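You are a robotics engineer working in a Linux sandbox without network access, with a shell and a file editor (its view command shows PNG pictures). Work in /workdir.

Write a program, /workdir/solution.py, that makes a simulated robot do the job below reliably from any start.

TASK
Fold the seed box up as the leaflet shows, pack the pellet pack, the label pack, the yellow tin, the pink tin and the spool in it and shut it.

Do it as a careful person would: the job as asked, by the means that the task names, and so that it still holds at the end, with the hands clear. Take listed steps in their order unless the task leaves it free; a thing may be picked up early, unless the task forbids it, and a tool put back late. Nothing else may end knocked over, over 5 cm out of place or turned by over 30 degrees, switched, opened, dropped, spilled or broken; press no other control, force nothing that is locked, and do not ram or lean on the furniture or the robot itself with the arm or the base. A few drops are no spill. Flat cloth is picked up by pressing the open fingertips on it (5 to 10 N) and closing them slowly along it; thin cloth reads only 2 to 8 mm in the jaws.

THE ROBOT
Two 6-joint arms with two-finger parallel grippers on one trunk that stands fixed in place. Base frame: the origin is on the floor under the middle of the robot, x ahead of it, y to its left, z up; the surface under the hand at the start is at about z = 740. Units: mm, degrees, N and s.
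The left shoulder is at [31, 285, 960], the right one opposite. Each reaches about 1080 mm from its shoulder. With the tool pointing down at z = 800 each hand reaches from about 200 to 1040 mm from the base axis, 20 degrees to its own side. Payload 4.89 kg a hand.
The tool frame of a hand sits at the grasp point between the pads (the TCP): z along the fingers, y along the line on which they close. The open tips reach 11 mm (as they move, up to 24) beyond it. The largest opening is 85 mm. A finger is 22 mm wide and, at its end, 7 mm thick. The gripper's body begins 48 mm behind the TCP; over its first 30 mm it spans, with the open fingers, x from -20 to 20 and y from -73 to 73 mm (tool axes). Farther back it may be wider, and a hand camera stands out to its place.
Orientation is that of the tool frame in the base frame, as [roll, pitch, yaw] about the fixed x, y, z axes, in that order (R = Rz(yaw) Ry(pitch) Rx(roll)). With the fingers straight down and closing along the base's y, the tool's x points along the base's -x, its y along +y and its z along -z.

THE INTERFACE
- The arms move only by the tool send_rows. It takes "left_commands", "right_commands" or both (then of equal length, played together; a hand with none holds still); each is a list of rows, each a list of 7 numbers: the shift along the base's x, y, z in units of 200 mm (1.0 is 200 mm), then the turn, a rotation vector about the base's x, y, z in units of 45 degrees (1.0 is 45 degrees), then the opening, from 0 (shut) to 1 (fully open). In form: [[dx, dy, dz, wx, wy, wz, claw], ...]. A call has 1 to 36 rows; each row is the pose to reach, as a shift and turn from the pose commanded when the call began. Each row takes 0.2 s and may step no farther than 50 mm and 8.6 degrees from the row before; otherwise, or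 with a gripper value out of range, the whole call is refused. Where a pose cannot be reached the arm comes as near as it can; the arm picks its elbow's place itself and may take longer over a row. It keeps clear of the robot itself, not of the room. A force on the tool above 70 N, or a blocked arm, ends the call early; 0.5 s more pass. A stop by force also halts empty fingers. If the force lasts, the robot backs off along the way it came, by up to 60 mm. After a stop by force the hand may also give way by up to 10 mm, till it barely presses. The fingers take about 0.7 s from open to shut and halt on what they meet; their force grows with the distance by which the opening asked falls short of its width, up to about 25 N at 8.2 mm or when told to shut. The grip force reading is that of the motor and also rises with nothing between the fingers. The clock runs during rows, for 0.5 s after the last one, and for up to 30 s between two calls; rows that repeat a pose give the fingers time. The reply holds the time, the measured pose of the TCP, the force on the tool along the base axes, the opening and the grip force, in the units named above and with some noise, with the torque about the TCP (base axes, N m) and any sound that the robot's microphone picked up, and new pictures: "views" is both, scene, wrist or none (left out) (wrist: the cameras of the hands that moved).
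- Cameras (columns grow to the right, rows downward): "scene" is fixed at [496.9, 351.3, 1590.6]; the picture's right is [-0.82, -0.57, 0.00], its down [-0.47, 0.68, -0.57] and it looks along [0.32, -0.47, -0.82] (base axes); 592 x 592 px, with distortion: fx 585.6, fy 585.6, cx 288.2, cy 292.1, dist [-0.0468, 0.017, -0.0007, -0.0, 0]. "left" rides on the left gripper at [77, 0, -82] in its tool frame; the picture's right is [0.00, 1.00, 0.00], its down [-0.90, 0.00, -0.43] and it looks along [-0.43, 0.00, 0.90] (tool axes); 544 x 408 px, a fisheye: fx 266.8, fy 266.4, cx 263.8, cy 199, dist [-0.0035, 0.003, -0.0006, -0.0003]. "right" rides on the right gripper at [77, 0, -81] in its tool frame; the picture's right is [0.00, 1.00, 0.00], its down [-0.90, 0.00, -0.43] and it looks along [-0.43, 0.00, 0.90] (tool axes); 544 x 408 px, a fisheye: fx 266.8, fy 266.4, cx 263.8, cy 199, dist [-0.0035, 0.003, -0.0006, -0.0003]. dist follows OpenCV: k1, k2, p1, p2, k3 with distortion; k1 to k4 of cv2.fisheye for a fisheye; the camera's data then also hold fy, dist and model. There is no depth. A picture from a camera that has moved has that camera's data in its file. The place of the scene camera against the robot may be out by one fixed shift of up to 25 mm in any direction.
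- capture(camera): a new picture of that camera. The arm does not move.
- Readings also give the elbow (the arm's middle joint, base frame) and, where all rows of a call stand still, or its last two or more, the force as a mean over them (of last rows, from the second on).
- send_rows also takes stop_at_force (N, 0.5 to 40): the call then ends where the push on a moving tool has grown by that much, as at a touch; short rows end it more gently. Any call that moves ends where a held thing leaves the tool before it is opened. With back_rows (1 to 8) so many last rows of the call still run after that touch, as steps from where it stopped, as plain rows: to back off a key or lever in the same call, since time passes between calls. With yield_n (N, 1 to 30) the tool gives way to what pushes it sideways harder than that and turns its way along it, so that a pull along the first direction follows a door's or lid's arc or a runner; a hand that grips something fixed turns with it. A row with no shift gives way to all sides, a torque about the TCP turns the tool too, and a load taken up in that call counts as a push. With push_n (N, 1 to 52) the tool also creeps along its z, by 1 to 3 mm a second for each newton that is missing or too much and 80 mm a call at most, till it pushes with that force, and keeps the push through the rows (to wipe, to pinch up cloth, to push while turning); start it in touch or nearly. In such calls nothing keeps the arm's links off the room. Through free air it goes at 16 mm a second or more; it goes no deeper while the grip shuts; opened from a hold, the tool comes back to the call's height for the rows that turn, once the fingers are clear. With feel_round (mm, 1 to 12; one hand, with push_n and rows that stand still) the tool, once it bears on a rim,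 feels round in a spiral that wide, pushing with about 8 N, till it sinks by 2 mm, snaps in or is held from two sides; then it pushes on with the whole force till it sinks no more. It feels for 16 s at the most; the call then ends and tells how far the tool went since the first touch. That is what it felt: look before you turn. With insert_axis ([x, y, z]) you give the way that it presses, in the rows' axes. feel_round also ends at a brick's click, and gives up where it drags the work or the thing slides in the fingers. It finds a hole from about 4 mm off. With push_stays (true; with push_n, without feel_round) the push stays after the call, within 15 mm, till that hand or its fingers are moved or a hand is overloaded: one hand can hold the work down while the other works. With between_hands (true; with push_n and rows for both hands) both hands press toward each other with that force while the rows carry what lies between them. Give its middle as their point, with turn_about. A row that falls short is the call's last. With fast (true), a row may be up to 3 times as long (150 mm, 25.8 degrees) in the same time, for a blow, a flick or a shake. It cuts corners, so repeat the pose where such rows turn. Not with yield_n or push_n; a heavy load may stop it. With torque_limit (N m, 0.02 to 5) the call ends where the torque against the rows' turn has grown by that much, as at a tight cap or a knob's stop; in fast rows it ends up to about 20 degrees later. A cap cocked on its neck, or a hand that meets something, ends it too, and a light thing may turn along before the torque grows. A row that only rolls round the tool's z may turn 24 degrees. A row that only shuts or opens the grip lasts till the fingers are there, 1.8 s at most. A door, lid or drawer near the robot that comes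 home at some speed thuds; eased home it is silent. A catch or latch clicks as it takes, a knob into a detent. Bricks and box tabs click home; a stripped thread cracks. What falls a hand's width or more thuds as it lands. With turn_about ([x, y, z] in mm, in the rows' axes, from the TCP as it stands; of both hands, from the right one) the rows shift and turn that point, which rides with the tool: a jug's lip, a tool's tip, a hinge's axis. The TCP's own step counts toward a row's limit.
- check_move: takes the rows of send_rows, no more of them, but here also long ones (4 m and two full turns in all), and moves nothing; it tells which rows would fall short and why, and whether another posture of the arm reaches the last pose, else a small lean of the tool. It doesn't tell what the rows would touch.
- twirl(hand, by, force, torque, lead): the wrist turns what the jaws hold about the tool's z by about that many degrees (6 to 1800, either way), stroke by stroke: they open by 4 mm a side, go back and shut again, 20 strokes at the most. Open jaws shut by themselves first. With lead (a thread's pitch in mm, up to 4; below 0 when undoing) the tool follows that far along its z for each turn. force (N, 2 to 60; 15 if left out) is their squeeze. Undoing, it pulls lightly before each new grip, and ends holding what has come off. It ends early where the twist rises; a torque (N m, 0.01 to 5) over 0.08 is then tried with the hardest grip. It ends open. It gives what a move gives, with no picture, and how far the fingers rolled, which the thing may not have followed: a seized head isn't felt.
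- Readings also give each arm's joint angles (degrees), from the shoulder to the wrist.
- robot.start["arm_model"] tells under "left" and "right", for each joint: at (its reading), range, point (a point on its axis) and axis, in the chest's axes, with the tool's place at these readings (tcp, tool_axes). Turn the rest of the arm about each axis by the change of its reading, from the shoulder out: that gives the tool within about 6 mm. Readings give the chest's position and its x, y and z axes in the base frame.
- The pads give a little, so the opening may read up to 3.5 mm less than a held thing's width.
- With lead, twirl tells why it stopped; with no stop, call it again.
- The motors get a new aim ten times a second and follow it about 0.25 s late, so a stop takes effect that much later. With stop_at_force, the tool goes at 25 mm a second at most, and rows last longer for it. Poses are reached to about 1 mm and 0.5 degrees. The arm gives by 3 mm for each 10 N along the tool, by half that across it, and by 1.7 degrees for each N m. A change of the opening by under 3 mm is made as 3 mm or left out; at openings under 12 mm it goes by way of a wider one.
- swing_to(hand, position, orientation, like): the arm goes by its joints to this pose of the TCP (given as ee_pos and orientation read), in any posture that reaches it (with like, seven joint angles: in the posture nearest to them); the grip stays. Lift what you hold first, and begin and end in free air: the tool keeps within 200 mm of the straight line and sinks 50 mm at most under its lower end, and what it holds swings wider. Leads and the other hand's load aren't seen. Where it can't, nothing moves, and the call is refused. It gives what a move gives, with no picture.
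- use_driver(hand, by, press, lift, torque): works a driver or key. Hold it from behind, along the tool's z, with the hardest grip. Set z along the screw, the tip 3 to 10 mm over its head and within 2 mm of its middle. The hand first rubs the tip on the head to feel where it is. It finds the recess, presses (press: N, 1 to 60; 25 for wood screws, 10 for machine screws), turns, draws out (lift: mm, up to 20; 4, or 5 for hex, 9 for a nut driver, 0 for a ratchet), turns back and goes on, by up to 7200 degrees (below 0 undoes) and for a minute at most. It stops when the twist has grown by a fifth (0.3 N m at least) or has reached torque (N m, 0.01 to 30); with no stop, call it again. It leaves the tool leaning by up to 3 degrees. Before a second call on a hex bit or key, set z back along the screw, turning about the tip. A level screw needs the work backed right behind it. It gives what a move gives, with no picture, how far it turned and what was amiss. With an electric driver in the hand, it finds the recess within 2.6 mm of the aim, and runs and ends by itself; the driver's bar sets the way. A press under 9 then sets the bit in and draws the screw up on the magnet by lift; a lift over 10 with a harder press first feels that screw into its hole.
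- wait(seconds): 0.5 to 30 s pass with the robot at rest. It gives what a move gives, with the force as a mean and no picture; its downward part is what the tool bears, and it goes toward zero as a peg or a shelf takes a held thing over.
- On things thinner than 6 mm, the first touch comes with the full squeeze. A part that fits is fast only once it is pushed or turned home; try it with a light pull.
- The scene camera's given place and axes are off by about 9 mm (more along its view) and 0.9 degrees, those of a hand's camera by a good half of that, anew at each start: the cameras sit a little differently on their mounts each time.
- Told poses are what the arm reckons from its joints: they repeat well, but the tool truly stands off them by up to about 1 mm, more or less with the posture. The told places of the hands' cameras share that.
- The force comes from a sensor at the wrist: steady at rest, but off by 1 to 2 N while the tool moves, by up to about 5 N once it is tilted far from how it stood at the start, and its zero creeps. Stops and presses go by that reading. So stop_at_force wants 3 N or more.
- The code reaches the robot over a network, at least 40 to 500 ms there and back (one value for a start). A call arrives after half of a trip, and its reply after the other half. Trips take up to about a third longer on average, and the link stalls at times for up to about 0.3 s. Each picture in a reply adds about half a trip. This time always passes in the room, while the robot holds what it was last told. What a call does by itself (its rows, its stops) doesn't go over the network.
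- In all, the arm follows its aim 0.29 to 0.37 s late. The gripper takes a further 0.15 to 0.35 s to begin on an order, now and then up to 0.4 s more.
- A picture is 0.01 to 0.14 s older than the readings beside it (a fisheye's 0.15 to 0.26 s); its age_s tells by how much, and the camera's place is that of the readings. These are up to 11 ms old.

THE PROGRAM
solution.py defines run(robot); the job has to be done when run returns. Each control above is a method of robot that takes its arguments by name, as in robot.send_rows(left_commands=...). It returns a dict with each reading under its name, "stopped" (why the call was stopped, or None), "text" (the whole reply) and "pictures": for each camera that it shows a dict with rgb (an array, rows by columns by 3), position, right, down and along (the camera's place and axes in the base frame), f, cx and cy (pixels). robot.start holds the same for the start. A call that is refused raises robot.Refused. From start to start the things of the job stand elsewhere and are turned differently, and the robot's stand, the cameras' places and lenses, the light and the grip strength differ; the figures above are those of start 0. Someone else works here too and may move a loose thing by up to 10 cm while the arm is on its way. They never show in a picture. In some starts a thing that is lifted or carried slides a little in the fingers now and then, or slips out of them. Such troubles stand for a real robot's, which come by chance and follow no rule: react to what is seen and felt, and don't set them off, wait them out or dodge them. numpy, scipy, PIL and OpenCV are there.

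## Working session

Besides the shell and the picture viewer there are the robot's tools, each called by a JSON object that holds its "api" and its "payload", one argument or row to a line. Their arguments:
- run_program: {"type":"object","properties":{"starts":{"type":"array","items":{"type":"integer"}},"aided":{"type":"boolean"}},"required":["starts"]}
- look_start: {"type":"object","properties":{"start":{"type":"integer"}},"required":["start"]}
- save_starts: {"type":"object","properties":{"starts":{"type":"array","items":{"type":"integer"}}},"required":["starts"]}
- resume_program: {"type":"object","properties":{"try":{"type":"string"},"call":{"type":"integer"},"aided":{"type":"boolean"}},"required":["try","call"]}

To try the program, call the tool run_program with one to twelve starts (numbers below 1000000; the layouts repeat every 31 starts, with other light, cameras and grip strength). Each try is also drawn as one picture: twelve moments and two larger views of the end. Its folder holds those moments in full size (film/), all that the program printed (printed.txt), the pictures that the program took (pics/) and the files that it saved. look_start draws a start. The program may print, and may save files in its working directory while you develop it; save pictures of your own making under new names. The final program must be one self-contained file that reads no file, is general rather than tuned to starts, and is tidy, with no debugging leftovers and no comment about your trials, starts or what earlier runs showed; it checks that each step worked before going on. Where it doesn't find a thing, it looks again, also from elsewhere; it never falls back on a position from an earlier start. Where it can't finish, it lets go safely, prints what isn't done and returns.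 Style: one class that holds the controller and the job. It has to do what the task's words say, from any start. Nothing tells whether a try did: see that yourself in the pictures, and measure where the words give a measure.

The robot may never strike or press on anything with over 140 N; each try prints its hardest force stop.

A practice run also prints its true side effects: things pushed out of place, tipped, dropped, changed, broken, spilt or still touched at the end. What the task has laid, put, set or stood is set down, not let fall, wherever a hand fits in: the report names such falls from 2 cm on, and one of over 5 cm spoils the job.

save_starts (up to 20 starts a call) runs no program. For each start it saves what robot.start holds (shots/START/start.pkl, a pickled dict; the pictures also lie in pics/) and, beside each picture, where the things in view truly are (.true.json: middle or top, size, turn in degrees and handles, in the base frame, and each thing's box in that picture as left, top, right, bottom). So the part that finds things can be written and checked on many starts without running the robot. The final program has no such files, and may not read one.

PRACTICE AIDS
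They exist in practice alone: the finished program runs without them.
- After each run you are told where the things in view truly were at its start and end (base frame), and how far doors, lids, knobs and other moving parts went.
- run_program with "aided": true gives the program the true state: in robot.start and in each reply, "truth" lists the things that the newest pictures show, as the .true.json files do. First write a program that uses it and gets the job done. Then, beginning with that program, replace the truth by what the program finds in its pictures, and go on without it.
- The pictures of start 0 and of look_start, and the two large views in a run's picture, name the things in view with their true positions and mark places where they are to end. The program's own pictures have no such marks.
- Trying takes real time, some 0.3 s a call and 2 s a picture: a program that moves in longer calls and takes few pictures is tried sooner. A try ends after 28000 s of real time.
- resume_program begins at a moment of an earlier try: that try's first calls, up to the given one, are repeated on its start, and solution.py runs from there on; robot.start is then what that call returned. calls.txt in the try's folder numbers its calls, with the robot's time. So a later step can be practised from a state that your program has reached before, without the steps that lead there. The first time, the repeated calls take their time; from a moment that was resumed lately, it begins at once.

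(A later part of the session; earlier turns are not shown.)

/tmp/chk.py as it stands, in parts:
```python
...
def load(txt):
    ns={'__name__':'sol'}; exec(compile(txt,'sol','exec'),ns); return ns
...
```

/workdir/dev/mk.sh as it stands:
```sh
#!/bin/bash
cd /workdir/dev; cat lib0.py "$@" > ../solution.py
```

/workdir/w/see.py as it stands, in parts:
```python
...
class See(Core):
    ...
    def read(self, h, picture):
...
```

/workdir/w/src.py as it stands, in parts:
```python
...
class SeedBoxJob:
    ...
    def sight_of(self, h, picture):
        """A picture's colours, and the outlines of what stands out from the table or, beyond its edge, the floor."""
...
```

```bash
cd /workdir/w; sed -n 900,1413p src.py
```

```text
    def overfold(self, panel, first, top):
        """Work the crease three times up to the top angle."""
        def arc(start, end, n):
            return [self.behind(panel, angle, panel.length - 12) for angle in np.linspace(start, end, n)]

        for start in (first, 65, 65):
            self.go('right', *arc(start, top, int((top - start) / 8) + 1), step=15, rest=4)
            self.note('over', 'right')
            self.go('right', *arc(top, 65, 8))
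        self.nudge('right', 15 * panel.out)

    # Ears

    def fold_ears(self):
        out = list(EARS)
        for _ in range(2):
            if out != [LEFT_HAND_EAR]:
                self.rise('left', 25)
                self.hold('left', 40, -62)
                for corner in out:
                    if corner != LEFT_HAND_EAR:
                        self.fold_ear('right', *corner)
                self.erect_side('right', -1)
            if LEFT_HAND_EAR in out:
                self.brace_tray()
                self.fold_ear('left', *LEFT_HAND_EAR)
                self.erect_side('left', 1)
            out = self.ears_out()
            if not out:
                return
        raise Failed('an ear does not stay folded in')

    def fold_ear(self, h, k, j):
        """Sweep a fingertip round the tray's corner whose x and y have the signs k and j."""
        def at(angle):
            along, out = np.array([-k * sin(angle), j * cos(angle), 0]), np.array([k * cos(angle), j * sin(angle), 0])
            x = Y if h == 'right' and j < 0 else X
            half_finger = 11 * abs(out @ x) + 7 * np.sqrt(1 - (out @ x) ** 2)
            z = [-.2 * max(out[0], -.5 if j < 0 else -1), -.1 if h == 'right' else .1, -1]
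            return self.pose([k * 103, j * 83.2, 13] + 44 * along + (half_finger + 1.5) * out, z, x)

        angles, half = self.folds['back ear' if j > 0 else 'front ear'], int(k < 0)
        first, top = min(angles[half] - 22, -35), EARS[k, j]
        self.go(h, *self.route(h, at(first)), shifted(at(first), 60 * Z))
        self.go(h, *map(at, np.linspace(first, top, int((top - first) / 8))), step=15, rest=4)
        self.go(h, *map(at, np.linspace(top, 55, 8)), shifted(at(55), 110 * Z))
        angles[half] = 90

    def erect_side(self, h, k):
        """Push a side upright again after the work on its ears has leant it outward."""
        z, x, half_finger = ([0, -.1, -1], Y, 7) if h == 'right' else ([0, .1, -1], X, 11)
        beside, against = (self.pose([k * distance, -60, 36], z, x) for distance in (135, 99 + half_finger))
        self.go(h, *self.route(h, beside, 90), beside)
        self.go(h, against, step=8, rest=2)
        self.go(h, beside, shifted(beside, 90 * Z))

    def ears_out(self):
        """The corners at which an ear sticks out of the tray."""
        self.park('right')
        sight = self.locate_box()
        return [(k, j) for k, j in EARS
                if self.fold_angle(sight, 'back ear' if j > 0 else 'front ear', [k > 0, k < 0], (90, -20, 0, 20)) < 45]

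    # Front wall

    def fold_front(self):
        if self.world([JUT, -140, 0])[0] > self.edge + 12:
            raise Failed("the front wall no longer juts out over the table's edge")
        self.park('right')
        self.hold('right', -10, -30)
        self.hook_front()
        self.clicks = 0
        for _ in range(3):
            self.brace_tray()
            self.crease_front()
            if self.roll_front() and self.click_front():
                self.set_folds(side=89, front=89.5, rim=85, liner=95)
                return
        raise Failed('the tabs of the front wall do not click home')

    def set_folds(self, **angles):
        for name, angle in angles.items():
            self.folds[name][:] = angle

    def front_pose(self, x, y, z, tilt, g=0, lean=0):
        """The left hand across the front wall, with the tip of its inner pad at (x, y, z)."""
        R = turn([lean, 0, 0]) @ frame([-sin(tilt), 0, -cos(tilt)], X)
        return self.pose(np.array([x, y, z]) - (Y * cos(lean) + Z * sin(lean)) * g / 2, R[:, 2], R[:, 0], g)

    def hook_front(self):
        """Raise the front wall by its end that juts out over the table's edge."""
        h, radius, top = 'left', 38, 85

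        def at(angle):
            y, z = -86.6 - radius * cos(angle) - 9 * sin(angle), 1.5 + radius * sin(angle) - 8 * cos(angle)
            tilt = np.interp(angle, [25, 90], [55, 25])
            return self.front_pose(np.interp(z, [-12, 10], [93, 82]), y, z - 5 * cos(angle), tilt)

        first, out = -np.degrees(7 / radius), 35 * self.axes @ X
        self.go(h, shifted(at(first), out + 140 * Z), shifted(at(first), out), rest=1)
        self.go(h, at(first), step=8, rest=1)
        self.go(h, *map(at, np.linspace(first, top, 20)), rest=5)
        self.go(h, *map(at, np.linspace(top, 25, 8)), shifted(at(25), out), shifted(at(25), out + 110 * Z))
        self.set_folds(front=48)

    def crease_front(self):
        """Roll the front wall over with the shut fingers, which brace each other, so that its creases stay bent."""
        def path(*points):
            return [self.front_pose(40, y, z, 10) for y, z in points]

        h, (start,) = 'left', path((-195, 55))
        over = path((-145, 76), (-115, 88), (-95, 91), (-81, 89), (-68, 83), (-56, 72), (-48, 60), (-44, 48))
        down = path((-42, 37), (-44, 27), (-48, 18), (-53, 12))
        self.go(h, *self.route(h, start), start, step=30)
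        self.tare(h)    #DEV
        self.go(h, *over, step=8, rest=1); self.note('over', h)
        for _ in range(3):
            self.go(h, *down, step=5, rest=5); self.note('down', h)
            self.go(h, *down[-2::-1], over[-1], step=8); self.note('up', h)
        self.go(h, *path((-50, 70), (-70, 95), (-90, 115)), step=10)
        self.set_folds(front=52, rim=55, liner=32)

    def roll_front(self):
        """Stand the wall up with the outer pad, turn its liner down with the inner one, and squeeze the two flat."""
        def at(y, z, lean, g=58):
            return self.front_pose(52, y, z, 10, g, lean)

        h = 'left'
        self.go(h, at(-110, 115, 45), at(-105, 80, 45), rest=2)
        self.go(h, at(-50, 79, 45), at(-37, 63, 25), step=7, swing=5)
        self.go(h, at(-40, 53, 25, 54), at(-41.5, 42, 20, 51), at(-44.5, 31, 14, 47), at(-50, 21, 7, 41),
                at(-58, 13, 0, 34), at(-63, 9, 0, 30), at(-66, 9, 0, 25), step=4, rest=2); self.note('rolled', h)
        for y, z, g in ((-70, 10, 18), (-74, 11, 12), (-83, 12, 0), (-83, 14, 0), (-84, 16, 0), (-86, 18, 0)):
            self.go(h, at(y, z, 0, g), step=4, rest=3); self.note('pinch', h)
            flat = self.measured(h).g < 3 * CARD + 2
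            if flat:
                break
        self.open_to(h, 30 if flat else 60, rest=4)
        self.rise(h, 100)
        return flat

    def click_front(self):
        """Press on the rim until both tabs have clicked into their slots."""
        h = 'left'
        for x, force in ((30, 34), (-45, 40), (55, 40)):
            q = self.pose([x, -82.5, 58], [-.2, .1, -1])
            self.go(h, shifted(q, 25 * Z), shifted(q, 4 * Z), rest=3)
            self.tare(h)
            self.nudge(h, -19 * Z, step=3, rest=2)
            self.press(h, force * Z, mask=Z); self.note('rim', h)
            self.rise(h, 80)
            if self.clicks >= 2:
                return True
        return False

    # Back wall and lid

    def fold_back(self):
        self.slide_tray([self.edge + JUT, PACK_AT, 180])
        self.erect_back(102, 135, -3)

    def slide_tray(self, goal):
        """Take the tray by its front wall and slide it to this place."""
        h = 'left'
        self.park('right')
        self.locate_box()
        for _ in range(3):
            self.park('right')
            q = self.pose([40, -83.3, 22], [-.2, 0, -1], X, 35)
            self.go(h, *self.route(h, q, 90), q)
            self.open_to(h, 0, rest=4)
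            self.set_box(goal)
            self.go(h, self.pose([40, -83.3, 20], [-.2, 0, -1]), step=10, swing=3, rest=2)
            self.open_to(h, 24)
            self.locate_box()
            if (abs(wrap(self.box_place() - goal)) < (4, 15, 1.5)).all():
                return
        raise Failed('the tray does not follow the hand')

    def behind_lid(self, x, angle, radius, shutting=False):
        """The right fingertip against the outer face of the lid, at the summed angle of back wall and lid."""
        wall = np.interp(angle, [0, 45, 140], [0, 45, 90]) if shutting else min(angle, 90)
        along, out = np.array([0, cos(angle), sin(angle)]), np.array([0, sin(angle), -cos(angle)])
        face = np.array([x, 86.6 + 51 * cos(wall), 1.5 + 51 * sin(wall)]) + radius * along
        tilt = np.interp(angle, [50, 150], [50, 25])
        z, top = np.array([0, -sin(tilt), -cos(tilt)]), np.array([0, -cos(tilt), sin(tilt)])
        clearance = 1.5 + 20 * np.tan(np.radians(max(0, 90 - tilt - angle)))
        if shutting:
            return self.pose(face + (clearance + 11 * abs(out @ top)) * out, z, -top)
        return self.pose(face + (clearance + 2 + 7 * abs(out @ top)) * out, z - .25 * X, X)

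    def erect_back(self, x, radius, first):
        """Stand the back wall upright by the lid's corner; let go, it leans back far enough to leave the tray open."""
        def at(angle):
            return self.behind_lid(x, angle, radius)

        h, back = 'right', self.axes @ Y
        self.hold('left', 0, -25)
        start = shifted(at(first), 40 * back)
        self.go(h, *self.route(h, start), shifted(start, 40 * Z), rest=1)
        self.go(h, start, at(first), step=10, rest=1)
        self.go(h, *map(at, np.linspace(first + 3, 105, 26)), rest=8); self.note('wall up', h)
        self.go(h, *map(at, np.linspace(100, 25, 12)), shifted(at(25), 70 * back), shifted(at(25), 90 * back + 140 * Z))
        self.rise('left')
        self.headroom = 220
        self.set_folds(back=LID_SLOPE, lid=1)
        if self.fold_angle(self.locate_box(), 'back', [True, True]) < LID_SLOPE / 2:
            raise Failed('the back wall has not come up')

    def fold_lid_edges(self):
        """Press the lid down on the table, which rocks the tray back, fold its wings and flap, and raise it again."""
        q = self.hold_pose('left', -10, 200, [.6, -.8, 0], 35)
        arc = [shifted(q, self.axes @ [0, 113 * (cos(angle) - 1), 113 * sin(angle) + 5])
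               for angle in np.linspace(LID_SLOPE + 15, 0, 12)]
        self.go('right', self.pose([0, 400, 250]))
        self.go('left', *self.route('left', arc[0]), *arc, rest=2)
        self.bear_down('left', 25, side=-2)
        self.headroom = 130
        self.set_folds(base=16, back=0, lid=0)
        for panel in (NEAR_WING, FAR_WING, FLAP):
            self.fold_panel(panel)
        self.go('right', self.pose([0, 400, 250]))
        self.go('left', *arc[::-1], shifted(arc[0], -60 * q.R[:, 2]))
        self.headroom = 190
        self.set_folds(base=0, back=16)
        self.locate_box()
        self.erect_back(88, 145, 9)

    # Picking things up

    def room_for(self, name, points):
        """How far, up to 15 mm, the points keep from the other things."""
        others = [thing_solids(self.things[n], place) for n, place in self.places.items() if n != name]
        return min([gap(solids, points).min() for solids in others] + [15])

    def grasp(self, name, way=(0, 0, 0)):
        """The side from which the left hand leans over the thing, the room for its fingers and the reach it lacks."""
        thing, spot = self.things[name], np.r_[self.places[name][:2], TABLE] + way
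        home = azimuth(ARM_FOOT['left'] - spot)
        if thing.length == thing.width:
            bearings = home + np.array([0, 20, -20, 40, -40, 60, -60, 85, -85])
        else:
            bearings = [home + wrap(2 * (self.places[name][2] - home)) / 2]
        fingers = np.array([(x, j * (thing.width / 2 + 15), 0) for x in (-12, 0, 20) for j in (-1, 1)])
        knuckles = np.array([(x, j * (thing.width / 2 + 35), 0) for x in (-5, 35) for j in (-1, 1)])
        walls = [solid for solid in self.box_now() if solid[:, 2].max() > TABLE + 20]

        def room_at(bearing):
            R = turn(Z * bearing)
            return min(self.room_for(name, spot + fingers @ R.T), gap(walls, spot + knuckles @ R.T).min())

        bearing = max(bearings, key=lambda b: min(room_at(b), 5))
        lean = turn(Z * bearing) @ X
        wrist = spot + lean * WRIST * sin(TILT)
        return lean, room_at(bearing), np.linalg.norm((wrist - ARM_FOOT['left'])[:2]) - REACH

    def lane(self, name):
        """The best way along which a thing can be drawn to where it can be gripped, and the room on that way."""
        spot = np.r_[self.places[name][:2], TABLE]
        corners = thing_solids(self.things[name], self.places[name])[0]
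        home = unit((ARM_FOOT['left'] - spot) * [1, 1, 0])

        def room_on(way):
            _, room, lack = self.grasp(name, way)
            passing = self.room_for(name, np.vstack([corners + way * t for t in np.linspace(.2, 1, 8)]))
            return min(room, passing, -lack, spot[0] + way[0] - self.edge - 25, 15)

        ways = [turn(Z * a) @ home * length for length in range(30, 240, 20) for a in (0, -20, 20, -40, 40, -60)]
        return max(((way, room_on(way)) for way in ways), key=lambda lane: lane[1])

    def is_free(self, name):
        _, room, lack = self.grasp(name)
        return room >= 5 if lack < 0 else self.lane(name)[1] >= 15

    def is_free_among(self, name, others):
        """Whether the thing could be picked up if only these others lay on the table."""
        places, self.places = self.places, {n: self.places[n] for n in (name, *others)}
        free, self.places = self.is_free(name), places
        return free

    def make_way(self, name):
        """Set aside what hems a thing in. Tell which thing to pack next: this one, unless there is no room for that."""
        for _ in range(3):
            others = sorted(self.places, key=lambda n: np.linalg.norm((self.places[n] - self.places[name])[:2]))[1:]
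            if self.is_free(name) or not self.is_free_among(name, []):
                break
            movable = filter(self.is_free, others)
            other = max(movable, key=lambda n: self.is_free_among(name, set(others) - {n}), default=name)
            if other == name or not self.set_aside(other):
                return other
        return name

    def free_spot(self, name):
        """The nearest bare place left of the box that is in reach and out of the other things' way, if there is one."""
        spots, foot = GRID.reshape(-1, 3)[:, :2], ARM_FOOT['left'][:2]

        def distance(point):
            return np.linalg.norm(spots - point, axis=1)

        free = (blur(self.bare, ring(0, 60)).ravel() > .97) & (spots[:, 1] > 70) & (distance(foot) < REACH)
        for other in self.places.keys() - {name}:
            place = self.places[other][:2]
            for way in np.linspace(0, max(0, np.linalg.norm(foot - place) - REACH + 60), 4):
                free &= distance(place + way * unit(foot - place)) > 110
        return spots[free][distance(self.places[name][:2])[free].argmin()] if free.any() else None

    def set_aside(self, name):
        """Move a thing out of the way; False if there is no room for it."""
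        h, spot = 'left', self.free_spot(name)
        if spot is None:
            return False
        start = self.fetch(name)
        grip, way = self.aim[h], np.r_[spot - start[:2], 0]
        try:
            self.go(h, shifted(grip, 36 * Z), shifted(grip, way + 36 * Z), shifted(grip, way + 20 * Z), rest=1)
            self.go(h, shifted(grip, way - 4 * Z), step=4, stop_at_force=4)
            self.let_go()
            self.places[name] = start + way
        except Slipped:
            self.search(name)
        return True

    def draw_near(self, name):
        """With a fingertip on its top, draw a thing to where it can be gripped."""
        h, top = 'left', np.r_[self.places[name][:2], TABLE + self.things[name].height]
        away, way = unit((top - ARM_FOOT[h]) * [1, 1, 0]), self.lane(name)[0]
        q = tip_pose(top + 3 * away + 2 * Z, frame(away - Z, np.cross(Z, away)))
        self.go(h, shifted(q, 63 * Z - 40 * away), shifted(q, 20 * Z), shifted(q, 5 * Z), rest=2)
        self.bear_down(h, 8)
        self.go(h, shifted(self.aim[h], way), step=12, rest=1)
        self.nudge(h, 70 * Z)
        self.places[name][:2] += way[:2]

    def fetch(self, name):
        """Grip a thing with the left hand once a close look has shown it unmoved; give the place where it lay."""
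        def at(tip, lean, opening):
            return tip_pose(tip, frame(-Z * cos(TILT) - lean * sin(TILT), lean), opening)

        h = 'left'
        for _ in range(10):
            self.require(name)
            lean, _, lack = self.grasp(name)
            spot = np.r_[self.places[name][:2], TABLE]
            home = unit((ARM_FOOT[h] - spot) * [1, 1, 0])
            self.go(h, at(spot + 75 * Z + 10 * lean + home * max(0, lack), lean, 85), rest=2)
            if not self.find_thing(name, [self.look(h)]):
                del self.places[name]
                continue
            if np.linalg.norm(self.places[name][:2] - spot[:2]) > 15:
                continue
            lean, room, lack = self.grasp(name)
            if lack > 0 or room < -2:
                self.draw_near(name)
                continue
            width, tip = self.things[name].width, np.r_[self.places[name][:2], TABLE + GRIP_HEIGHT] - 3 * lean
            self.go(h, at(tip + 30 * Z, lean, width + 16), rest=1)
            if not self.go(h, at(tip, lean, width + 16), step=5, stop_at_force=6):
                self.open_to(h, width - 6, rest=4)
                self.note('gripped', h)
                if abs(self.measured(h).g - width + 1) < 3.5 and abs(self.off_middle(name, tip + 3 * lean, lean)) < 8:
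                    self.held = name
                    return self.places.pop(name)
            self.open_to(h, width + 20)
            self.rise(h, 80)
        raise Failed(f'the {name} cannot be picked up')

    def off_middle(self, name, middle, lean):
        """How far a gripped thing lies from this middle toward the camera, by where the table shows again."""
        sight, steps = self.look('left'), np.arange(110)
        eye, axes = viewpoint(sight, self.mount['left'])
        pixels = ray_pixels(sight.picture, (np.r_[middle[:2], TABLE] + np.outer(steps, lean) - eye) @ axes)
        table = map_coordinates(np.float32(sight.masks['table']), pixels.T[::-1], order=1) > .5
        self.note('table edge', name, steps[table][:1] - self.things[name].length / 2, table.sum())
        return steps[table][0] - self.things[name].length / 2 if table.any() else 0

    def let_go(self):
        name, self.held = self.held, None
        self.open_to('left', self.things[name].width + 7)
        self.rise('left', 100)

    # Packing

    def pack(self):
        """Pack the things, then look into the tray, and go after any that has slipped or is missing."""
        stowed, waiting = {}, list(THINGS)
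        for _ in range(6):
            self.park('right')
            self.headroom = 110
            with suppress(Slipped):
                while waiting:
                    for name in waiting:
                        self.require(name)
                    name = self.make_way(waiting[0])
                    self.fetch(name)
                    stowed[name] = self.stow(self.free_slots(name, stowed))
                    waiting.remove(name)
            self.headroom = 220
            seen = self.tray_contents(self.locate_box())
            for name in [n for n in THINGS if n not in self.places and not (n in stowed and n in seen)]:
                self.park('right')
                if self.search(name):
                    stowed.pop(name, None)
                elif name in seen:
                    stowed[name] = seen[name]
            waiting = [name for name in THINGS if name not in stowed]
            if not waiting:
                return
        raise Failed('things keep slipping out of the fingers')

    def free_slots(self, name, stowed):
        """Places to try for a thing: its own if the others are in theirs, else those farthest from the others."""
        thing = self.things[name]
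        if all(np.linalg.norm(place - THINGS[other].slot) < 8 for other, place in stowed.items()):
            return [thing.slot, np.add(thing.slot, (-4, 0)), thing.slot]

        def room(slot):
            return min(np.max(abs(slot - place) - np.add(self.things[other][1:3], thing[1:3]) / 2 - (0, 11))
                       for other, place in stowed.items())

        limits = np.array([84 - thing.length / 2, 47 - thing.width / 2])
        return sorted((limits * (x, y) for x in np.linspace(-1, 1, 7) for y in (-1, 0, 1)), key=room, reverse=True)[:4]

    def stow(self, slots):
        """Set the held thing down at the first of these places where it reaches the tray's floor; tell which."""
        def at(x, y, up):
            return self.pose([x - 3, y, GRIP_HEIGHT + up], [-sin(TILT), 0, -cos(TILT)], X, self.aim[h].g)

        h, lane = 'left', min(slots[0][0], 0)
        lifted = shifted(self.aim[h], 36 * Z)
        clear = shifted(lifted, self.axes @ Y * min(0, -165 - self.tip(h)[1]))
        self.go(h, lifted, clear, at(lane, -165, 36), at(lane, -150, 68))
        for slot in slots:
            self.go(h, at(self.tip(h)[0] + 3, self.tip(h)[1], 68), at(*slot, 68), at(*slot, 52), rest=1)
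            self.go(h, at(*slot, -3), step=5, stop_at_force=4)
            self.note('set down', h)
            if self.tip(h)[2] < GRIP_HEIGHT + CARD + 12:
                break
        self.let_go()
        self.nudge(h, (-170 - slot[1]) * Y)
        return np.array(slot)

    # Shutting

    def shut(self):
        for _ in range(2):
            tucked = self.tuck_lid()
            self.nudge('left', [0, -100, 50])
            if tucked:
                self.hold_lid()
                self.push_from_edge()
            else:
                self.swing_lid(155, 70)
            self.park('left')
            self.set_folds(flap=86)
            if (self.lid_angle(self.look_from('right', [-20, 60, 340])) > 160
                    and self.lid_angle(self.look_from('right', [70, 20, 150], [-.3, 0, -1])) > 174):
                self.park('right')
                return
        raise Failed('the lid does not stay shut')

    def on_lid(self, angle):
        return self.behind_lid(10, angle, 110, shutting=True)

    def swing_lid(self, first, last):
        """Push the lid from one angle to another; False if it jams."""
        self.go('right', *map(self.on_lid, np.linspace(first, last, int(abs(last - first) / 4) + 2)), rest=2)
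        self.note(f'lid {last}')
        return np.linalg.norm(self.force('right')) < 9

    def tuck_lid(self):
        """Swing the lid down against a left fingertip that stops the tray, then bends the flap in past the rim."""
        def stop(y, z):
            return self.pose([10, y - 9.5, z - 5.5], [0, .5, -.866], -Y)

        def finger(y, z):
            return self.pose([10, y, z], [0, .18, -1], -Y)

        behind = self.on_lid(35)
        way_in = [shifted(behind, self.axes @ shift) for shift in ([0, 140, 170], [0, 120, 40], [0, 80, 0])]
        self.go('right', *way_in, behind)
        self.go('left', stop(-130, 130), stop(-105, 40), rest=1)
        self.go('left', stop(-86, 40), step=4, rest=2)
        self.origin = self.world(2 * Y)     # the stop has pushed the tray this far
        self.swing_lid(35, 125)
        self.tare('right')
        if not self.swing_lid(125, 155):
            return False
        self.go('left', stop(-120, 45), finger(-130, 84))
        self.go('left', finger(-116, 84), finger(-100, 76), finger(-84, 60), step=4, rest=2); self.note('flap bent')
        self.go('left', finger(-84, 48), step=4, rest=2)
        tucked = self.swing_lid(155, 163) and self.swing_lid(163, 168)
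        self.go('left', finger(-86, 62), finger(-130, 80))
        return tucked

    def hold_lid(self):
        """Keep the lid pressed down while its creases settle, and let it go slowly."""
        self.go('right', *map(self.on_lid, (173, 178, 181)), step=4, rest=2); self.note('lid down', 'right')
        self.robot.wait(seconds=30)
        self.nudge('right', 25 * Z, step=2, rest=2)

    def push_from_edge(self):
        """Push the box wholly onto the table."""
        way = self.edge + 115 - self.origin[0]
        if way > 10:
            start, end, clear = (self.pose([x, 0, 28], [-.25, 0, -1]) for x in (135, 114 - way, 130 - way))
            self.park('right')
            self.go('left', *self.route('left', start, 100), start)
            self.go('left', end, step=6, rest=2)
            self.go('left', clear, shifted(clear, 100 * Z))
            self.origin = self.origin + way * X


def run(robot):
    SeedBoxJob(robot).run()
```

```bash
cd /workdir/w; cat dbg.py; cat t3.py; cat mk.sh; cat final.py; cat dry.py
```

```text
np.set_printoptions(precision=1, suppress=True, linewidth=200)
import pickle,os,glob
class Dbg(SeedBoxJob):
    STEPS = ('survey', 'place_blank', 'fold_sides', 'fold_ears', 'fold_front', 'fold_back', 'fold_lid_edges', 'pack', 'shut')
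    peek=None
    def __init__(s, robot):
        super().__init__(robot); s.n=0; s.truth={}; s.seen={}; s.see(s.reply); s.stage=None; s.tag=None
        s.dry=getattr(robot,'dry',None) is True
        if s.dry:
            if robot.state: s.__dict__.update({k:v for k,v in robot.state.items() if k not in('aim','dry')})
            return
        val=lambda f: np.array(list(map(float,os.path.basename(f)[:-4].split('_'))))
        if s.reply['time_s']>1:
            near=[f for f in glob.glob('/workdir/w/st/*.pkl') if (abs(val(f)-val(s.key()))<[.9,25,25]).all()]
            if not near: raise SystemExit('no state for '+s.key())
            d=pickle.load(open(max(near,key=os.path.getmtime),'rb')); s.aim={h:Pose(*q) for h,q in d.pop('aim').items()}
            s.__dict__.update(d); s.things={n:Thing(*t) for n,t in s.things.items()}; s.see(s.reply); print('state loaded')
        else:
            s.tag='%03d'%(round(sum(s.reply['left_ee_pos'])*10+sum(s.reply['right_ee_pos'])*10)%1000); print('log',s.tag)
    def key(s): return '/workdir/w/st/%.1f_%.0f_%.0f.pkl'%(s.reply['time_s'],sum(s.reply['left_ee_pos'])*10,sum(s.reply['right_ee_pos'])*10)
    def state(s):
        d={k:v for k,v in s.__dict__.items() if k not in('robot','reply','aim','dry','peek')}; d['aim']={h:tuple(q) for h,q in s.aim.items()}; d['things']={n:tuple(t) for n,t in s.things.items()}; return d
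    def save(s):
        if not s.dry: pickle.dump(s.state(),open(s.key(),'wb'))
    def move(s,**kw):
        if s.peek and not s.dry: kw['views']=s.peek
        try: return super().move(**kw)
        finally: s.save()
    def see(s,r):
        s.seen={x['name'].replace('seed box ',''):x for x in r.get('truth') or []}; s.truth.update(s.seen)
    def sent(s,rows):
        s.n+=1; s.see(s.reply)
        known=('stopped in','time_s','left_','right_','chest','left joints allow','right joints allow')
        extra=[l for l in s.reply['text'].split('\n') if not l.startswith(known)]
        if s.peek: s.angles()
        if extra or s.reply['stopped']: s.log(f'#{s.n} >>',' / '.join(extra)[:200], str(s.reply['stopped'] or '')[:70])
    def log(s,*a):
        if s.dry: return
        with open(f'/workdir/w/log/{RUN}_{s.tag}.txt','a') as f: print(*a,file=f)
    def look(s,h):
        r=s.robot.capture(camera=h); s.n+=1; s.see(r); s.reply={**s.reply,'time_s':r.get('time_s',s.reply['time_s'])}
        pickle.dump(dict(h=h,picture=r['pictures'][h],seen=s.seen,state=s.state()),open(f'/workdir/w/log/{RUN}_{s.tag}_{s.n:03d}.pkl','wb'))
        s.angles(); return s.sight_of(h,r['pictures'][h])
    def error(s):
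        b=s.seen.get('seed box') or s.truth.get('seed box')
        if not b: return ''
        e=s.box_place()-[*b['centre'][:2],b['yaw']]; e[2]=wrap(e[2]); return e
    def note(s,tag,*a):
        if s.dry: return
        t=f'#{s.n} {tag} t={s.reply["time_s"]:.0f}'
        if tag=='calibrated': return s.log(t,'err',s.error(),'in %.2f'%np.mean(abs(a[0])<1),*s.mount.values())
        if tag=='fit':
            b=s.seen.get('seed box'); e=a[2][:3]-[*b['centre'][:2],b['yaw']] if b else np.zeros(3); e[2]=wrap(e[2])
            return s.log(t,'good',a[0],'stray',a[1],'err',e if b else '?',' '.join(f'{n[:2]}{n[-2:] if " " in n else ""}{h if len(h)<2 else ""}={v:.0f}' for (n,h),v in zip(a[3],a[2][3:])))
        if tag=='thing':
            b=s.seen.get(a[0]); e=np.array(a[2])-[*b['centre'][:2],b['yaw']] if b and a[2] is not None else '?'
            if not isinstance(e,str): e[2]=wrap(2*e[2])/2*('pack' in a[0])
            return s.log(t,a[0],'%.2f'%a[1],a[2],'err',e,'SIDE'*(a[3] is not None and a[3]!=THINGS[a[0]]))
        if tag=='table edge': return s.log(t,*a)
        if tag=='tray': return s.log(t,a[0],'%.2f'%a[1],a[2])
        if tag=='angle': return s.log(t,a[0],'%.1f'%a[1])
        for h in a or HANDS:
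            m=s.measured(h)
            t+=f' | {h[0].upper()} {s.tip(h)} e{s.axes.T@(m.p-s.aim[h].p)} F{s.force(h)} g{m.g:.1f}'
        s.log(t)
    def press(s,*a,**k):
        if not s.dry: return super().press(*a,**k)
    def angles(s):
        ab=lambda n: ''.join(w[0] for w in n.split()).upper() if ' ' in n else n
        b=s.seen.get('seed box')
        s.log(f'   look {s.n}',' '.join(f'{ab(n)}={x["now"]:.0f}' for n,x in sorted(s.seen.items()) if 'now' in x and abs(x['now'])>=.5),('box',b['centre'],b['yaw'],b['tilt']) if b else '')
    def tuck_lid(s):
        s.peek='wrist'
        try: return super().tuck_lid()
        finally: s.peek=None
    def steps(s,first=None,last=None):
        names=list(s.STEPS); names=names[names.index(first or names[0]):names.index(last or names[-1])+1]
        for n in names:
            s.save(); s.log(f'=== {n} after call {s.n} t={s.reply["time_s"]:.1f} edge={s.edge}')
            try:
                if getattr(s,n)() is False: raise Failed(n)
            except Failed as e:
                s.log('FAILED',n,e); print('FAILED',n,e); s.stand_clear(); return
        s.save(); s.log(f'=== end after call {s.n} t={s.reply["time_s"]:.1f}')
class E(Dbg):
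    bias=0; out=None
    def find_thing(s,n,sights):
        ok=super().find_thing(n,sights)
        if ok and s.bias: s.places[n][:2]-=s.bias*s.grasp(n)[0][:2]
        return ok
    def off_middle(s,n,m,lean):
        v=super().off_middle(n,m,lean); t=s.seen.get(n)
        s.out.append(f"{n[:3]} {v:.0f}/"+(f"{(np.array(t['centre'])-m)@lean:.0f}" if t else '?')); return 0
def run(robot):
    s=E(robot); s.out=[]; s.survey(); s.headroom=110
    for n in THINGS:
        for b in ((0,14,-14) if 'pack' in n else (0,)):
            s.bias=b
            try: p=s.fetch(n); s.let_go(); s.places[n]=p
            except Failed as e: s.out.append(str(e))
    print('measured/true:',', '.join(s.out))
#!/bin/bash
cd /workdir/w; n=$(ls ../runs | tail -1 | cut -c1-3); printf "RUN='%03d'\n" $((10#$n+1)) > run_id.py; cat src.py run_id.py dbg.py "$@" > ../solution.py; cat run_id.py
import re
s=open('/workdir/w/src.py').read()
out=[]
for l in s.split('\n'):
    if l.rstrip().endswith('#DEV') or re.match(r'\s*self\.note\(',l): continue
    out.append(re.sub(r'; self\.note\(.*$','',l))
s='\n'.join(out)
s=re.sub(r'\n\n\n(    #)',r'\n\n\1',s)
assert 'note' not in s and 'DEV' not in s and 'open(' not in s and 'truth' not in s
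compile(s,'solution.py','exec')
open('/workdir/solution.py','w').write(s); print(len(s.split('\n')),'lines')
"""Kinematic dry run: python dry.py [state-time]  (runs ../solution.py against a fake robot)"""
import sys,glob,pickle,os,numpy as np,traceback
sys.path.insert(0,'/workdir/dev')
from kin import arms
from scipy.spatial.transform import Rotation as Rot
def hand_spheres(g):
    S=[]
    for s in(-1,1):
        o=g/2; tipz=np.interp(g,[0,20,50,70,85],[24,24,21,16,11])
        for x in(-5,5):
            for z in(tipz-6,tipz-18,tipz-30): S.append((x,s*(o+4),z,6.5))
        k=np.interp(g,[0,85],[50,61])
        for t in(0,.33,.66,1): S.append((0,s*((o+13)*(1-t)+k*t),(tipz-46)*(1-t)+(-62)*t,15))
        S.append((0,s*25,-65,20))
    S+=[(0,0,-90,40),(0,0,-120,40),(0,0,-150,42),(0,0,-180,42),(0,0,-210,42),(0,0,-242,46),(0,0,-265,42)]
    for y in(-10,10): S+=[(82,y,-98,22),(55,y,-112,16),(-42,y,-100,18)]
    return np.array(S,float)
def spheres(h,q,g):
    p,R,pts,axs=arms[h].fk(q); H=hand_spheres(g)
    out=[np.c_[p+H[:,:3]@R.T,H[:,3]]]
    def cap(a,b,r,e0=0,e1=0):
        d=(b-a)/np.linalg.norm(b-a); a=a-d*e0; b=b+d*e1
        n=int(np.linalg.norm(b-a)/30)+2
        out.append(np.c_[np.linspace(a,b,n),np.full(n,r)])
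    w=p-242*R[:,2]
    cap(pts[4],w,44,20,0); cap(pts[3],pts[4],44,20,0); cap(pts[2],pts[3],48)
    return np.vstack(out),len(H)
class Fake:
    class Refused(Exception): pass
    def __init__(s,aim,truth,edge=591,verbose=True):
        s.p={h:np.array(aim[h][0]) for h in aim}; s.R={h:np.array(aim[h][1]) for h in aim}; s.g={h:aim[h][2] for h in aim}
        s.q={}
        for h in aim:
            a=arms[h]; p0,R0,*_=a.fk(a.at); q=a.at
            best=None
            for d in(0,120,-120):
                q0=a.at.copy(); q0[5]=np.clip(q0[5]+d,-170,170)
                q,e=a.ik(s.p[h],s.R[h],q0,200)
                if best is None or e<best[1]-.1: best=(q,e)
            s.q[h]=best[0]
        s.truth=truth; s.t=0; s.n=0; s.edge=edge; s.start=s.reply(); s.issues=[]; s.verbose=verbose; s.dry=True
    def reply(s):
        r={'time_s':s.t,'stopped':None,'text':'time_s','truth':s.truth,'pictures':{}}
        for h in s.p:
            r[h+'_ee_pos']=list(s.p[h]); r[h+'_orientation']=list(Rot.from_matrix(s.R[h]).as_euler('xyz',degrees=True))
            r[h+'_gripper_width']=s.g[h]; r[h+'_ft_force']=[0,0,0]; r[h+'_moment']=[0,0,0]; r[h+'_finger_force']=0
        return r
    def where(s):
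        f=sys._getframe(); out=[]
        while f:
            c=f.f_code
            if c.co_filename=='sol' and c.co_name not in('move','go','nudge','steps'):
                a=[f.f_locals.get(v) for v in c.co_varnames[1:c.co_argcount]]
                a=[getattr(v,'name',v) for v in a]
                out.append(f'{c.co_name}('+','.join(str(v)[:9] for v in a if isinstance(v,(int,str)))+f'):{f.f_lineno}')
            f=f.f_back
        return ' < '.join(out)
    def send_rows(s,left_commands=None,right_commands=None,**kw):
        s.n+=1; cmd={h:c for h,c in(('left',left_commands),('right',right_commands)) if c}
        p0,R0=dict(s.p),dict(s.R); gap=(999,); low=(999,); miss=(0,)
        for i in range(len(next(iter(cmd.values())))):
            for h,c in cmd.items():
                r=np.array(c[i]); p=p0[h]+200*r[:3]; R=Rot.from_rotvec(45*r[3:6],degrees=True).as_matrix()@R0[h]
                if np.linalg.norm(p-s.p[h])>50 or Rot.from_matrix(R@s.R[h].T).magnitude()>np.radians(8.6) or not 0<=r[6]<=1: print('REFUSED',s.where())
                s.p[h],s.R[h],s.g[h]=p,R,85*r[6]
                s.q[h],e=arms[h].ik(p,R,s.q[h],30); miss=max(miss,(round(float(e),1),h,i,tuple(s.q[h].round().tolist())))
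                w=p-242*R[:,2]-[60,420 if h=='left' else -420,0]
                if np.hypot(*w[:2])>878: miss=max(miss,(round(np.hypot(*w[:2])),h,i,'far'))
            (A,n),(B,_)=[spheres(h,s.q[h],s.g[h]) for h in('left','right')]
            D=np.linalg.norm(A[:,None,:3]-B[None,:,:3],axis=2)-A[:,3:]-B[:,3]
            a,b=np.unravel_index(D.argmin(),D.shape); gap=min(gap,(round(D.min()),i,int(a),int(b)))
            for h,S in(('L',A),('R',B)):
                body=np.ones(len(S),bool); body[[0,1,2,3,4,5,11,12,13,14,15,16]]=False
                dz=np.hypot(np.maximum(s.edge-S[:,0],0),np.maximum(S[:,2]-740,0))-S[:,3]
                dz[~body]=999; low=min(low,(round(dz.min()),h,i,int(dz.argmin())))
            s.t+=.2
        s.t+=.8
        msg=(f' GAP{gap}' if gap[0]<int(os.environ.get('G',-5)) else '')+(f' LOW{low}' if low[0]<5 else '')+(f' MISS{miss}' if miss[0]>1 else '')
        if msg:
            s.issues.append(msg+' '+s.where())
            if s.verbose: print('!!',s.issues[-1])
        return s.reply()
    def capture(s,camera): r=s.reply(); r['pictures']={camera:None}; return r
    def wait(s,seconds): s.t+=seconds; return s.reply()
def load():
    ns={'__name__':'sol'}; exec(compile(open('/workdir/solution.py').read(),'sol','exec'),ns); return ns
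def layout(k):
    import json
    T={}
    for c in('scene','left','right'):
        for t in json.load(open(f'/workdir/shots/{k}/pics/000_{c}.true.json'))['things']: T[t['name']]=t
    return T
def random_layout(k,ns):
    rng=np.random.default_rng(k); edge=640 if rng.random()<.15 else 590; u=rng.uniform
    while True:
        yaw=u(-30,30)+(0 if k%10==0 else 180); mid=np.array([edge+u(120,260),u(-380,-50)])
        pl=np.r_[mid-(ns['turn']([0,0,yaw])@ns['MIDDLE'])[:2],yaw]; S=ns['placed'](ns['box_solids']({}),pl)
        T={'seed box':dict(centre=pl[:2],yaw=yaw)}; sol=[]
        for n,th in ns['THINGS'].items():
            for _ in range(200):
                p=np.array([edge+u(45,450),mid[1]+u(205,590),u(-180,180)]); so=ns['thing_solids'](th,p)
                if p[1]<420 and np.hypot(p[0]-60,p[1]-420)<1020 and np.hypot(*p[:2])<1062 and ns['gap'](S,so[0]).min()>3 and all(min(ns['gap'](so,o[0]).min(),ns['gap'](o,so[0]).min())>23 for o in sol):
                    T[n]=dict(centre=p[:2],yaw=p[2]); sol.append(so); break
        if len(T)==6: return T,edge
def simulate(k,first=None,last=None):
    ns=load(); T,edge=(layout(k),640 if k in(6,22,24,30) else 590) if k<31 else random_layout(k,ns); st=pickle.load(open(f'/workdir/shots/{k%31}/start.pkl','rb'))
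    r=Fake({h:(st[h+'_ee_pos'],Rot.from_euler('xyz',st[h+'_orientation'],degrees=True).as_matrix(),85) for h in('left','right')},[],edge,False); r.state=None
    place=lambda n: np.array([*T[n]['centre'][:2],T[n]['yaw']],float)
    class Sim(ns['Dbg']):
        def look(s,h): return None
        def find_box(s,sights): s.set_box(place('seed box')); return True
        def calibrate(s,sights): return True
        def find_edge(s,sights): G=ns['GRID']; s.edge=edge; s.bare=np.float32((G[...,0]>edge)&(G[...,1]<400)&(G[...,0]<edge+400)); s.bare[ns['gap'](s.box_now()+[ns['thing_solids'](ns['THINGS'][n],place(n))[0] for n in ns['THINGS']],G.reshape(-1,3)).reshape(s.bare.shape)<8]=0; return True
        def find_thing(s,n,sights): s.places.setdefault(n,place(n)); return True
        def match_folds(s,*a): return True
        def log(s,*a):
            if a[0]=='FAILED': r.notes.append(f'FAILED {a[1]} {a[2]}')
        def lid_angle(s,*a): return 180
        def fit_box(s,*a): return True
        def fold_angle(s,sight,n,halves,a=0): s.folds[n]=np.where(halves,90.,s.folds[n]); return 95
        def click_front(s): s.clicks=2; return super().click_front()
        def drag(s,way): r.notes.append(f'{np.round(way).astype(int)}'); super().drag(way)
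        def set_aside(s,n): ok=super().set_aside(n); r.notes.append(f'ASIDE {n[:3]} {s.places[n][:2]}' if ok else 'NOROOM'); return ok
        def draw_near(s,n): w,m=s.lane(n); r.notes.append(f'draw {n[:3]} {np.linalg.norm(w):.0f} r{m:.0f}'); super().draw_near(n)
        def stow(s,sl): n=s.held; r.notes.append(n[:3]); s.done_=getattr(s,'done_',{}); s.done_[n]=super().stow(sl); return s.done_[n]
        def tray_contents(s,sight): return s.done_
        def measured(s,h):
            q=super().measured(h)
            return q._replace(g=q.g+5) if getattr(s,'stage',0)=='fetch' else q
        def fetch(s,n): s.stage='fetch'; r.notes.append(f'r{s.grasp(n)[1]:.0f}'); p=super().fetch(n); s.stage=None; return p
    r.notes=[]; Sim(r).steps(first,last)
    return f'{k}: {r.n} calls {r.t:.0f}s '+' '.join(r.notes)+''.join('\n    !!'+i[:150] for i in r.issues[:int(os.environ.get("N",12))])
if __name__=='__main__':
    if sys.argv[1]=='L':
        from multiprocessing import Pool
        ks=list(map(int,sys.argv[2:])) or range(31)
        for o in Pool().imap(simulate,ks): print(o,flush=True)
    else:
        ns=load(); t=float(sys.argv[1])
        f=max([f for f in glob.glob('/workdir/w/st/*.pkl') if abs(float(os.path.basename(f).split('_')[0])-t)<.35],key=os.path.getmtime)
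        d=pickle.load(open(f,'rb')); r=Fake(d['aim'],[]); r.state=d
        ns['run'](r); print('dry done',r.n,'calls',round(r.t),'s')
```

```bash
cd /workdir/w; grep -n "table edge\|gripped" log/071_587.txt | cut -c1-160; cat > /tmp/om.py <<'E'
import pickle,glob,re,sys,numpy as np,cv2
ns={}; exec(open('/workdir/w/src.py').read(),ns)
J=ns['SeedBoxJob']
tiles=[]
for tag in ('587','744','107','971','310','089'):
    for l in open(f'/workdir/w/log/071_{tag}.txt'):
        m=re.match(r'#(\d+) table edge t=\d+ (\w+ ?\w*) \[(.*?)\] (\d+)',l)
        if not m: continue
        d=pickle.load(open(f'/workdir/w/log/071_{tag}_{int(m[1]):03d}.pkl','rb'))
        s=J.__new__(J); s.__dict__.update(d['state']); s.things={n:ns['Thing'](*t) for n,t in s.things.items()}
        name=m[2]; q=ns['Pose'](*d['state']['aim']['left'])
        lean=ns['unit'](q.R[:,0]*[1,1,0]); mid=np.r_[s.places[name][:2],740]
        sight=s.sight_of('left',d['picture']); eye,axes=ns['viewpoint'](sight,s.mount['left'])
        steps=np.arange(110)
        px=ns['ray_pixels'](sight.picture,(mid+np.outer(steps,lean)-eye)@axes)
        tb=ns['map_coordinates'](np.float32(sight.masks['table']),px.T[::-1],order=1)>.5
        print(tag,m[1],f'{name:12s}',m[3].rjust(6),''.join('#' if t else '.' for t in tb))
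        if 'tin' in name and tag in('587','310') or name=='spool' and tag=='587' or (tag=='587' and len(tiles)<1):
            im=d['picture']['rgb'][...,::-1].copy(); im2=im.copy(); im2[sight.masks['table']]=(255,0,0)
            for p in px[::5]: cv2.circle(im2,tuple(map(int,p)),1,(0,0,255),-1)
            tiles.append(np.hstack([im[100:,120:410],im2[100:,120:410]]))
while len(tiles)%2: tiles.append(tiles[0]*0)
cv2.imwrite('/tmp/m.png',np.vstack([np.hstack(tiles[i:i+2]) for i in range(0,len(tiles),2)]))
E
python /tmp/om.py
```

```text
8:#13 table edge t=22 986 1169
19:#24 gripped t=49 | L [-166.5 -339.3    6.7] e[-0.3  0.1  0.2] F[-0.7  0.3 -0.1] g38.8
21:#25 table edge t=49 pellet pack [0.5] 59
24:#32 gripped t=60 | L [-173.9 -328.1    6.8] e[0.2 0.  0.4] F[-0.8  0.2 -0. ] g38.4
26:#33 table edge t=60 pellet pack [15.5] 44
31:#42 gripped t=73 | L [-157.9 -350.7    6.8] e[-0.3 -0.2  0.3] F[-0.2  0.8 -0.1] g38.8
33:#43 table edge t=73 pellet pack [-13.5] 72
36:#50 gripped t=86 | L [  58.1 -383.4    7.3] e[-0.3  0.4  0. ] F[-0.2  0.2  0.2] g29.3
38:#51 table edge t=86 label pack [0.5] 54
41:#58 gripped t=97 | L [  47.1 -375.8    6.8] e[ 0.4 -0.1 -0.5] F[-0.4  0.1  0.4] g29.3
43:#59 table edge t=97 label pack [14.5] 40
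48:#68 gripped t=111 | L [  70.4 -390.4    7.4] e[-0.3 -0.2  0.1] F[0.  0.3 0.4] g29.3
50:#69 table edge t=111 label pack [-13.5] 68
53:#76 gripped t=123 | L [ -50.3 -360.6    6.2] e[ 0.1 -0.2  0.7] F[0.  0.6 1.5] g49.8
55:#77 table edge t=123 yellow tin [-17.] 36
58:#84 gripped t=134 | L [-130.5 -253.3    6. ] e[0.1 0.6 0.4] F[-0.4  0.7  0.4] g49.8
60:#85 table edge t=134 pink tin [-18.] 72
63:#92 gripped t=147 | L [-166.1 -460.8    6.4] e[0.1 0.3 0. ] F[-0.4  0.3  0.4] g44.1
65:#93 table edge t=147 spool [0.] 74
587 25 pellet pack     0.5 ......................................###########################################################.............
587 33 pellet pack    15.5 .....................................................############################################.............
587 43 pellet pack   -13.5 ........................########################################################################..............
587 51 label pack      0.5 ...........................................######################################################.............
587 59 label pack     14.5 .........................................................########################################.............
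587 69 label pack    -13.5 .............................####################################################################.............
587 77 yellow tin     -17. ........#................###################################..................................................
587 85 pink tin       -18. .......#.................#######################################################################..............
587 93 spool            0. ......................##########################################################################..............
744 19 pellet pack    -0.5 .....................................##....###################################................................
744 27 pellet pack    14.5 ....................................................#....################################.....................
744 37 pellet pack    -9.5 ............................#######################################...........................................
744 45 label pack      0.5 ...........................................#######################################################............
744 53 label pack     15.5 ..........................................................#########################################...........
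744 63 label pack    -13.5 .............................######################################################################...........
744 71 yellow tin      -1. ........................#########################################################################.............
744 86 pink tin        -1. ........................#########################################################################.............
744 94 spool            0. ......................############################################............................................
107 19 pellet pack     0.5 ......................................###############################################################.........
107 27 pellet pack    14.5 ....................................................#################################################.........
107 37 pellet pack   -13.5 ........................#############################################################################.........
107 45 label pack     -0.5 ..........................................############################################################........
107 53 label pack     14.5 .........................................................############################################.........
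107 63 label pack    -13.5 .............................#########################################################################........
107 71 yellow tin       1. ..........................#########################################################################...........
107 79 pink tin         0. .........................###########################################################################..........
107 87 spool            1. .......................#############################################################################..........
971 19 pellet pack    -0.5 .....................................#########################################################................
971 27 pellet pack    13.5 ...................................................###########################################................
971 37 pellet pack   -14.5 .......................########################################################################...............
971 55 label pack     -0.5 ..........................................#####################################################...............
971 63 label pack     14.5 .........................................................######################################...............
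971 73 label pack    -14.5 ............................###################################################################...............
971 81 yellow tin       0. .........................#####################################################################................
971 89 pink tin        -1. ........................#####################################################################.................
971 97 spool            0. ......................########################################################################................
310 19 pellet pack     2.5 ........................................##################################################################....
310 27 pellet pack    15.5 .....................................................#####################################################....
310 37 pellet pack   -12.5 .........................#################################################################################....
310 52 label pack     -0.5 ..........................................#################################################################...
310 60 label pack     14.5 .........................................................###################################################..
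310 70 label pack    -13.5 .............................###############################################################################..
310 78 yellow tin     -20. .....##..................#################################################################################....
310 86 pink tin         0. .........................#################################################################################....
310 94 spool            1. .......................######################################.############################################....
089 19 pellet pack     0.5 ......................................#####################...................................................
089 27 pellet pack    14.5 ....................................................##################........................................
089 37 pellet pack   -14.5 .......................#########################..............................................................
089 45 label pack     -0.5 ..........................................################..################################..................
089 53 label pack     14.5 .........................................................###############...##################.................
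089 63 label pack    -14.5 ............................################.################################################.................
089 71 yellow tin       0. .........................##############################################################.......................
089 79 pink tin         0. .........................#########################################################............................
089 94 spool            1. .......................#####################################################################..................
```

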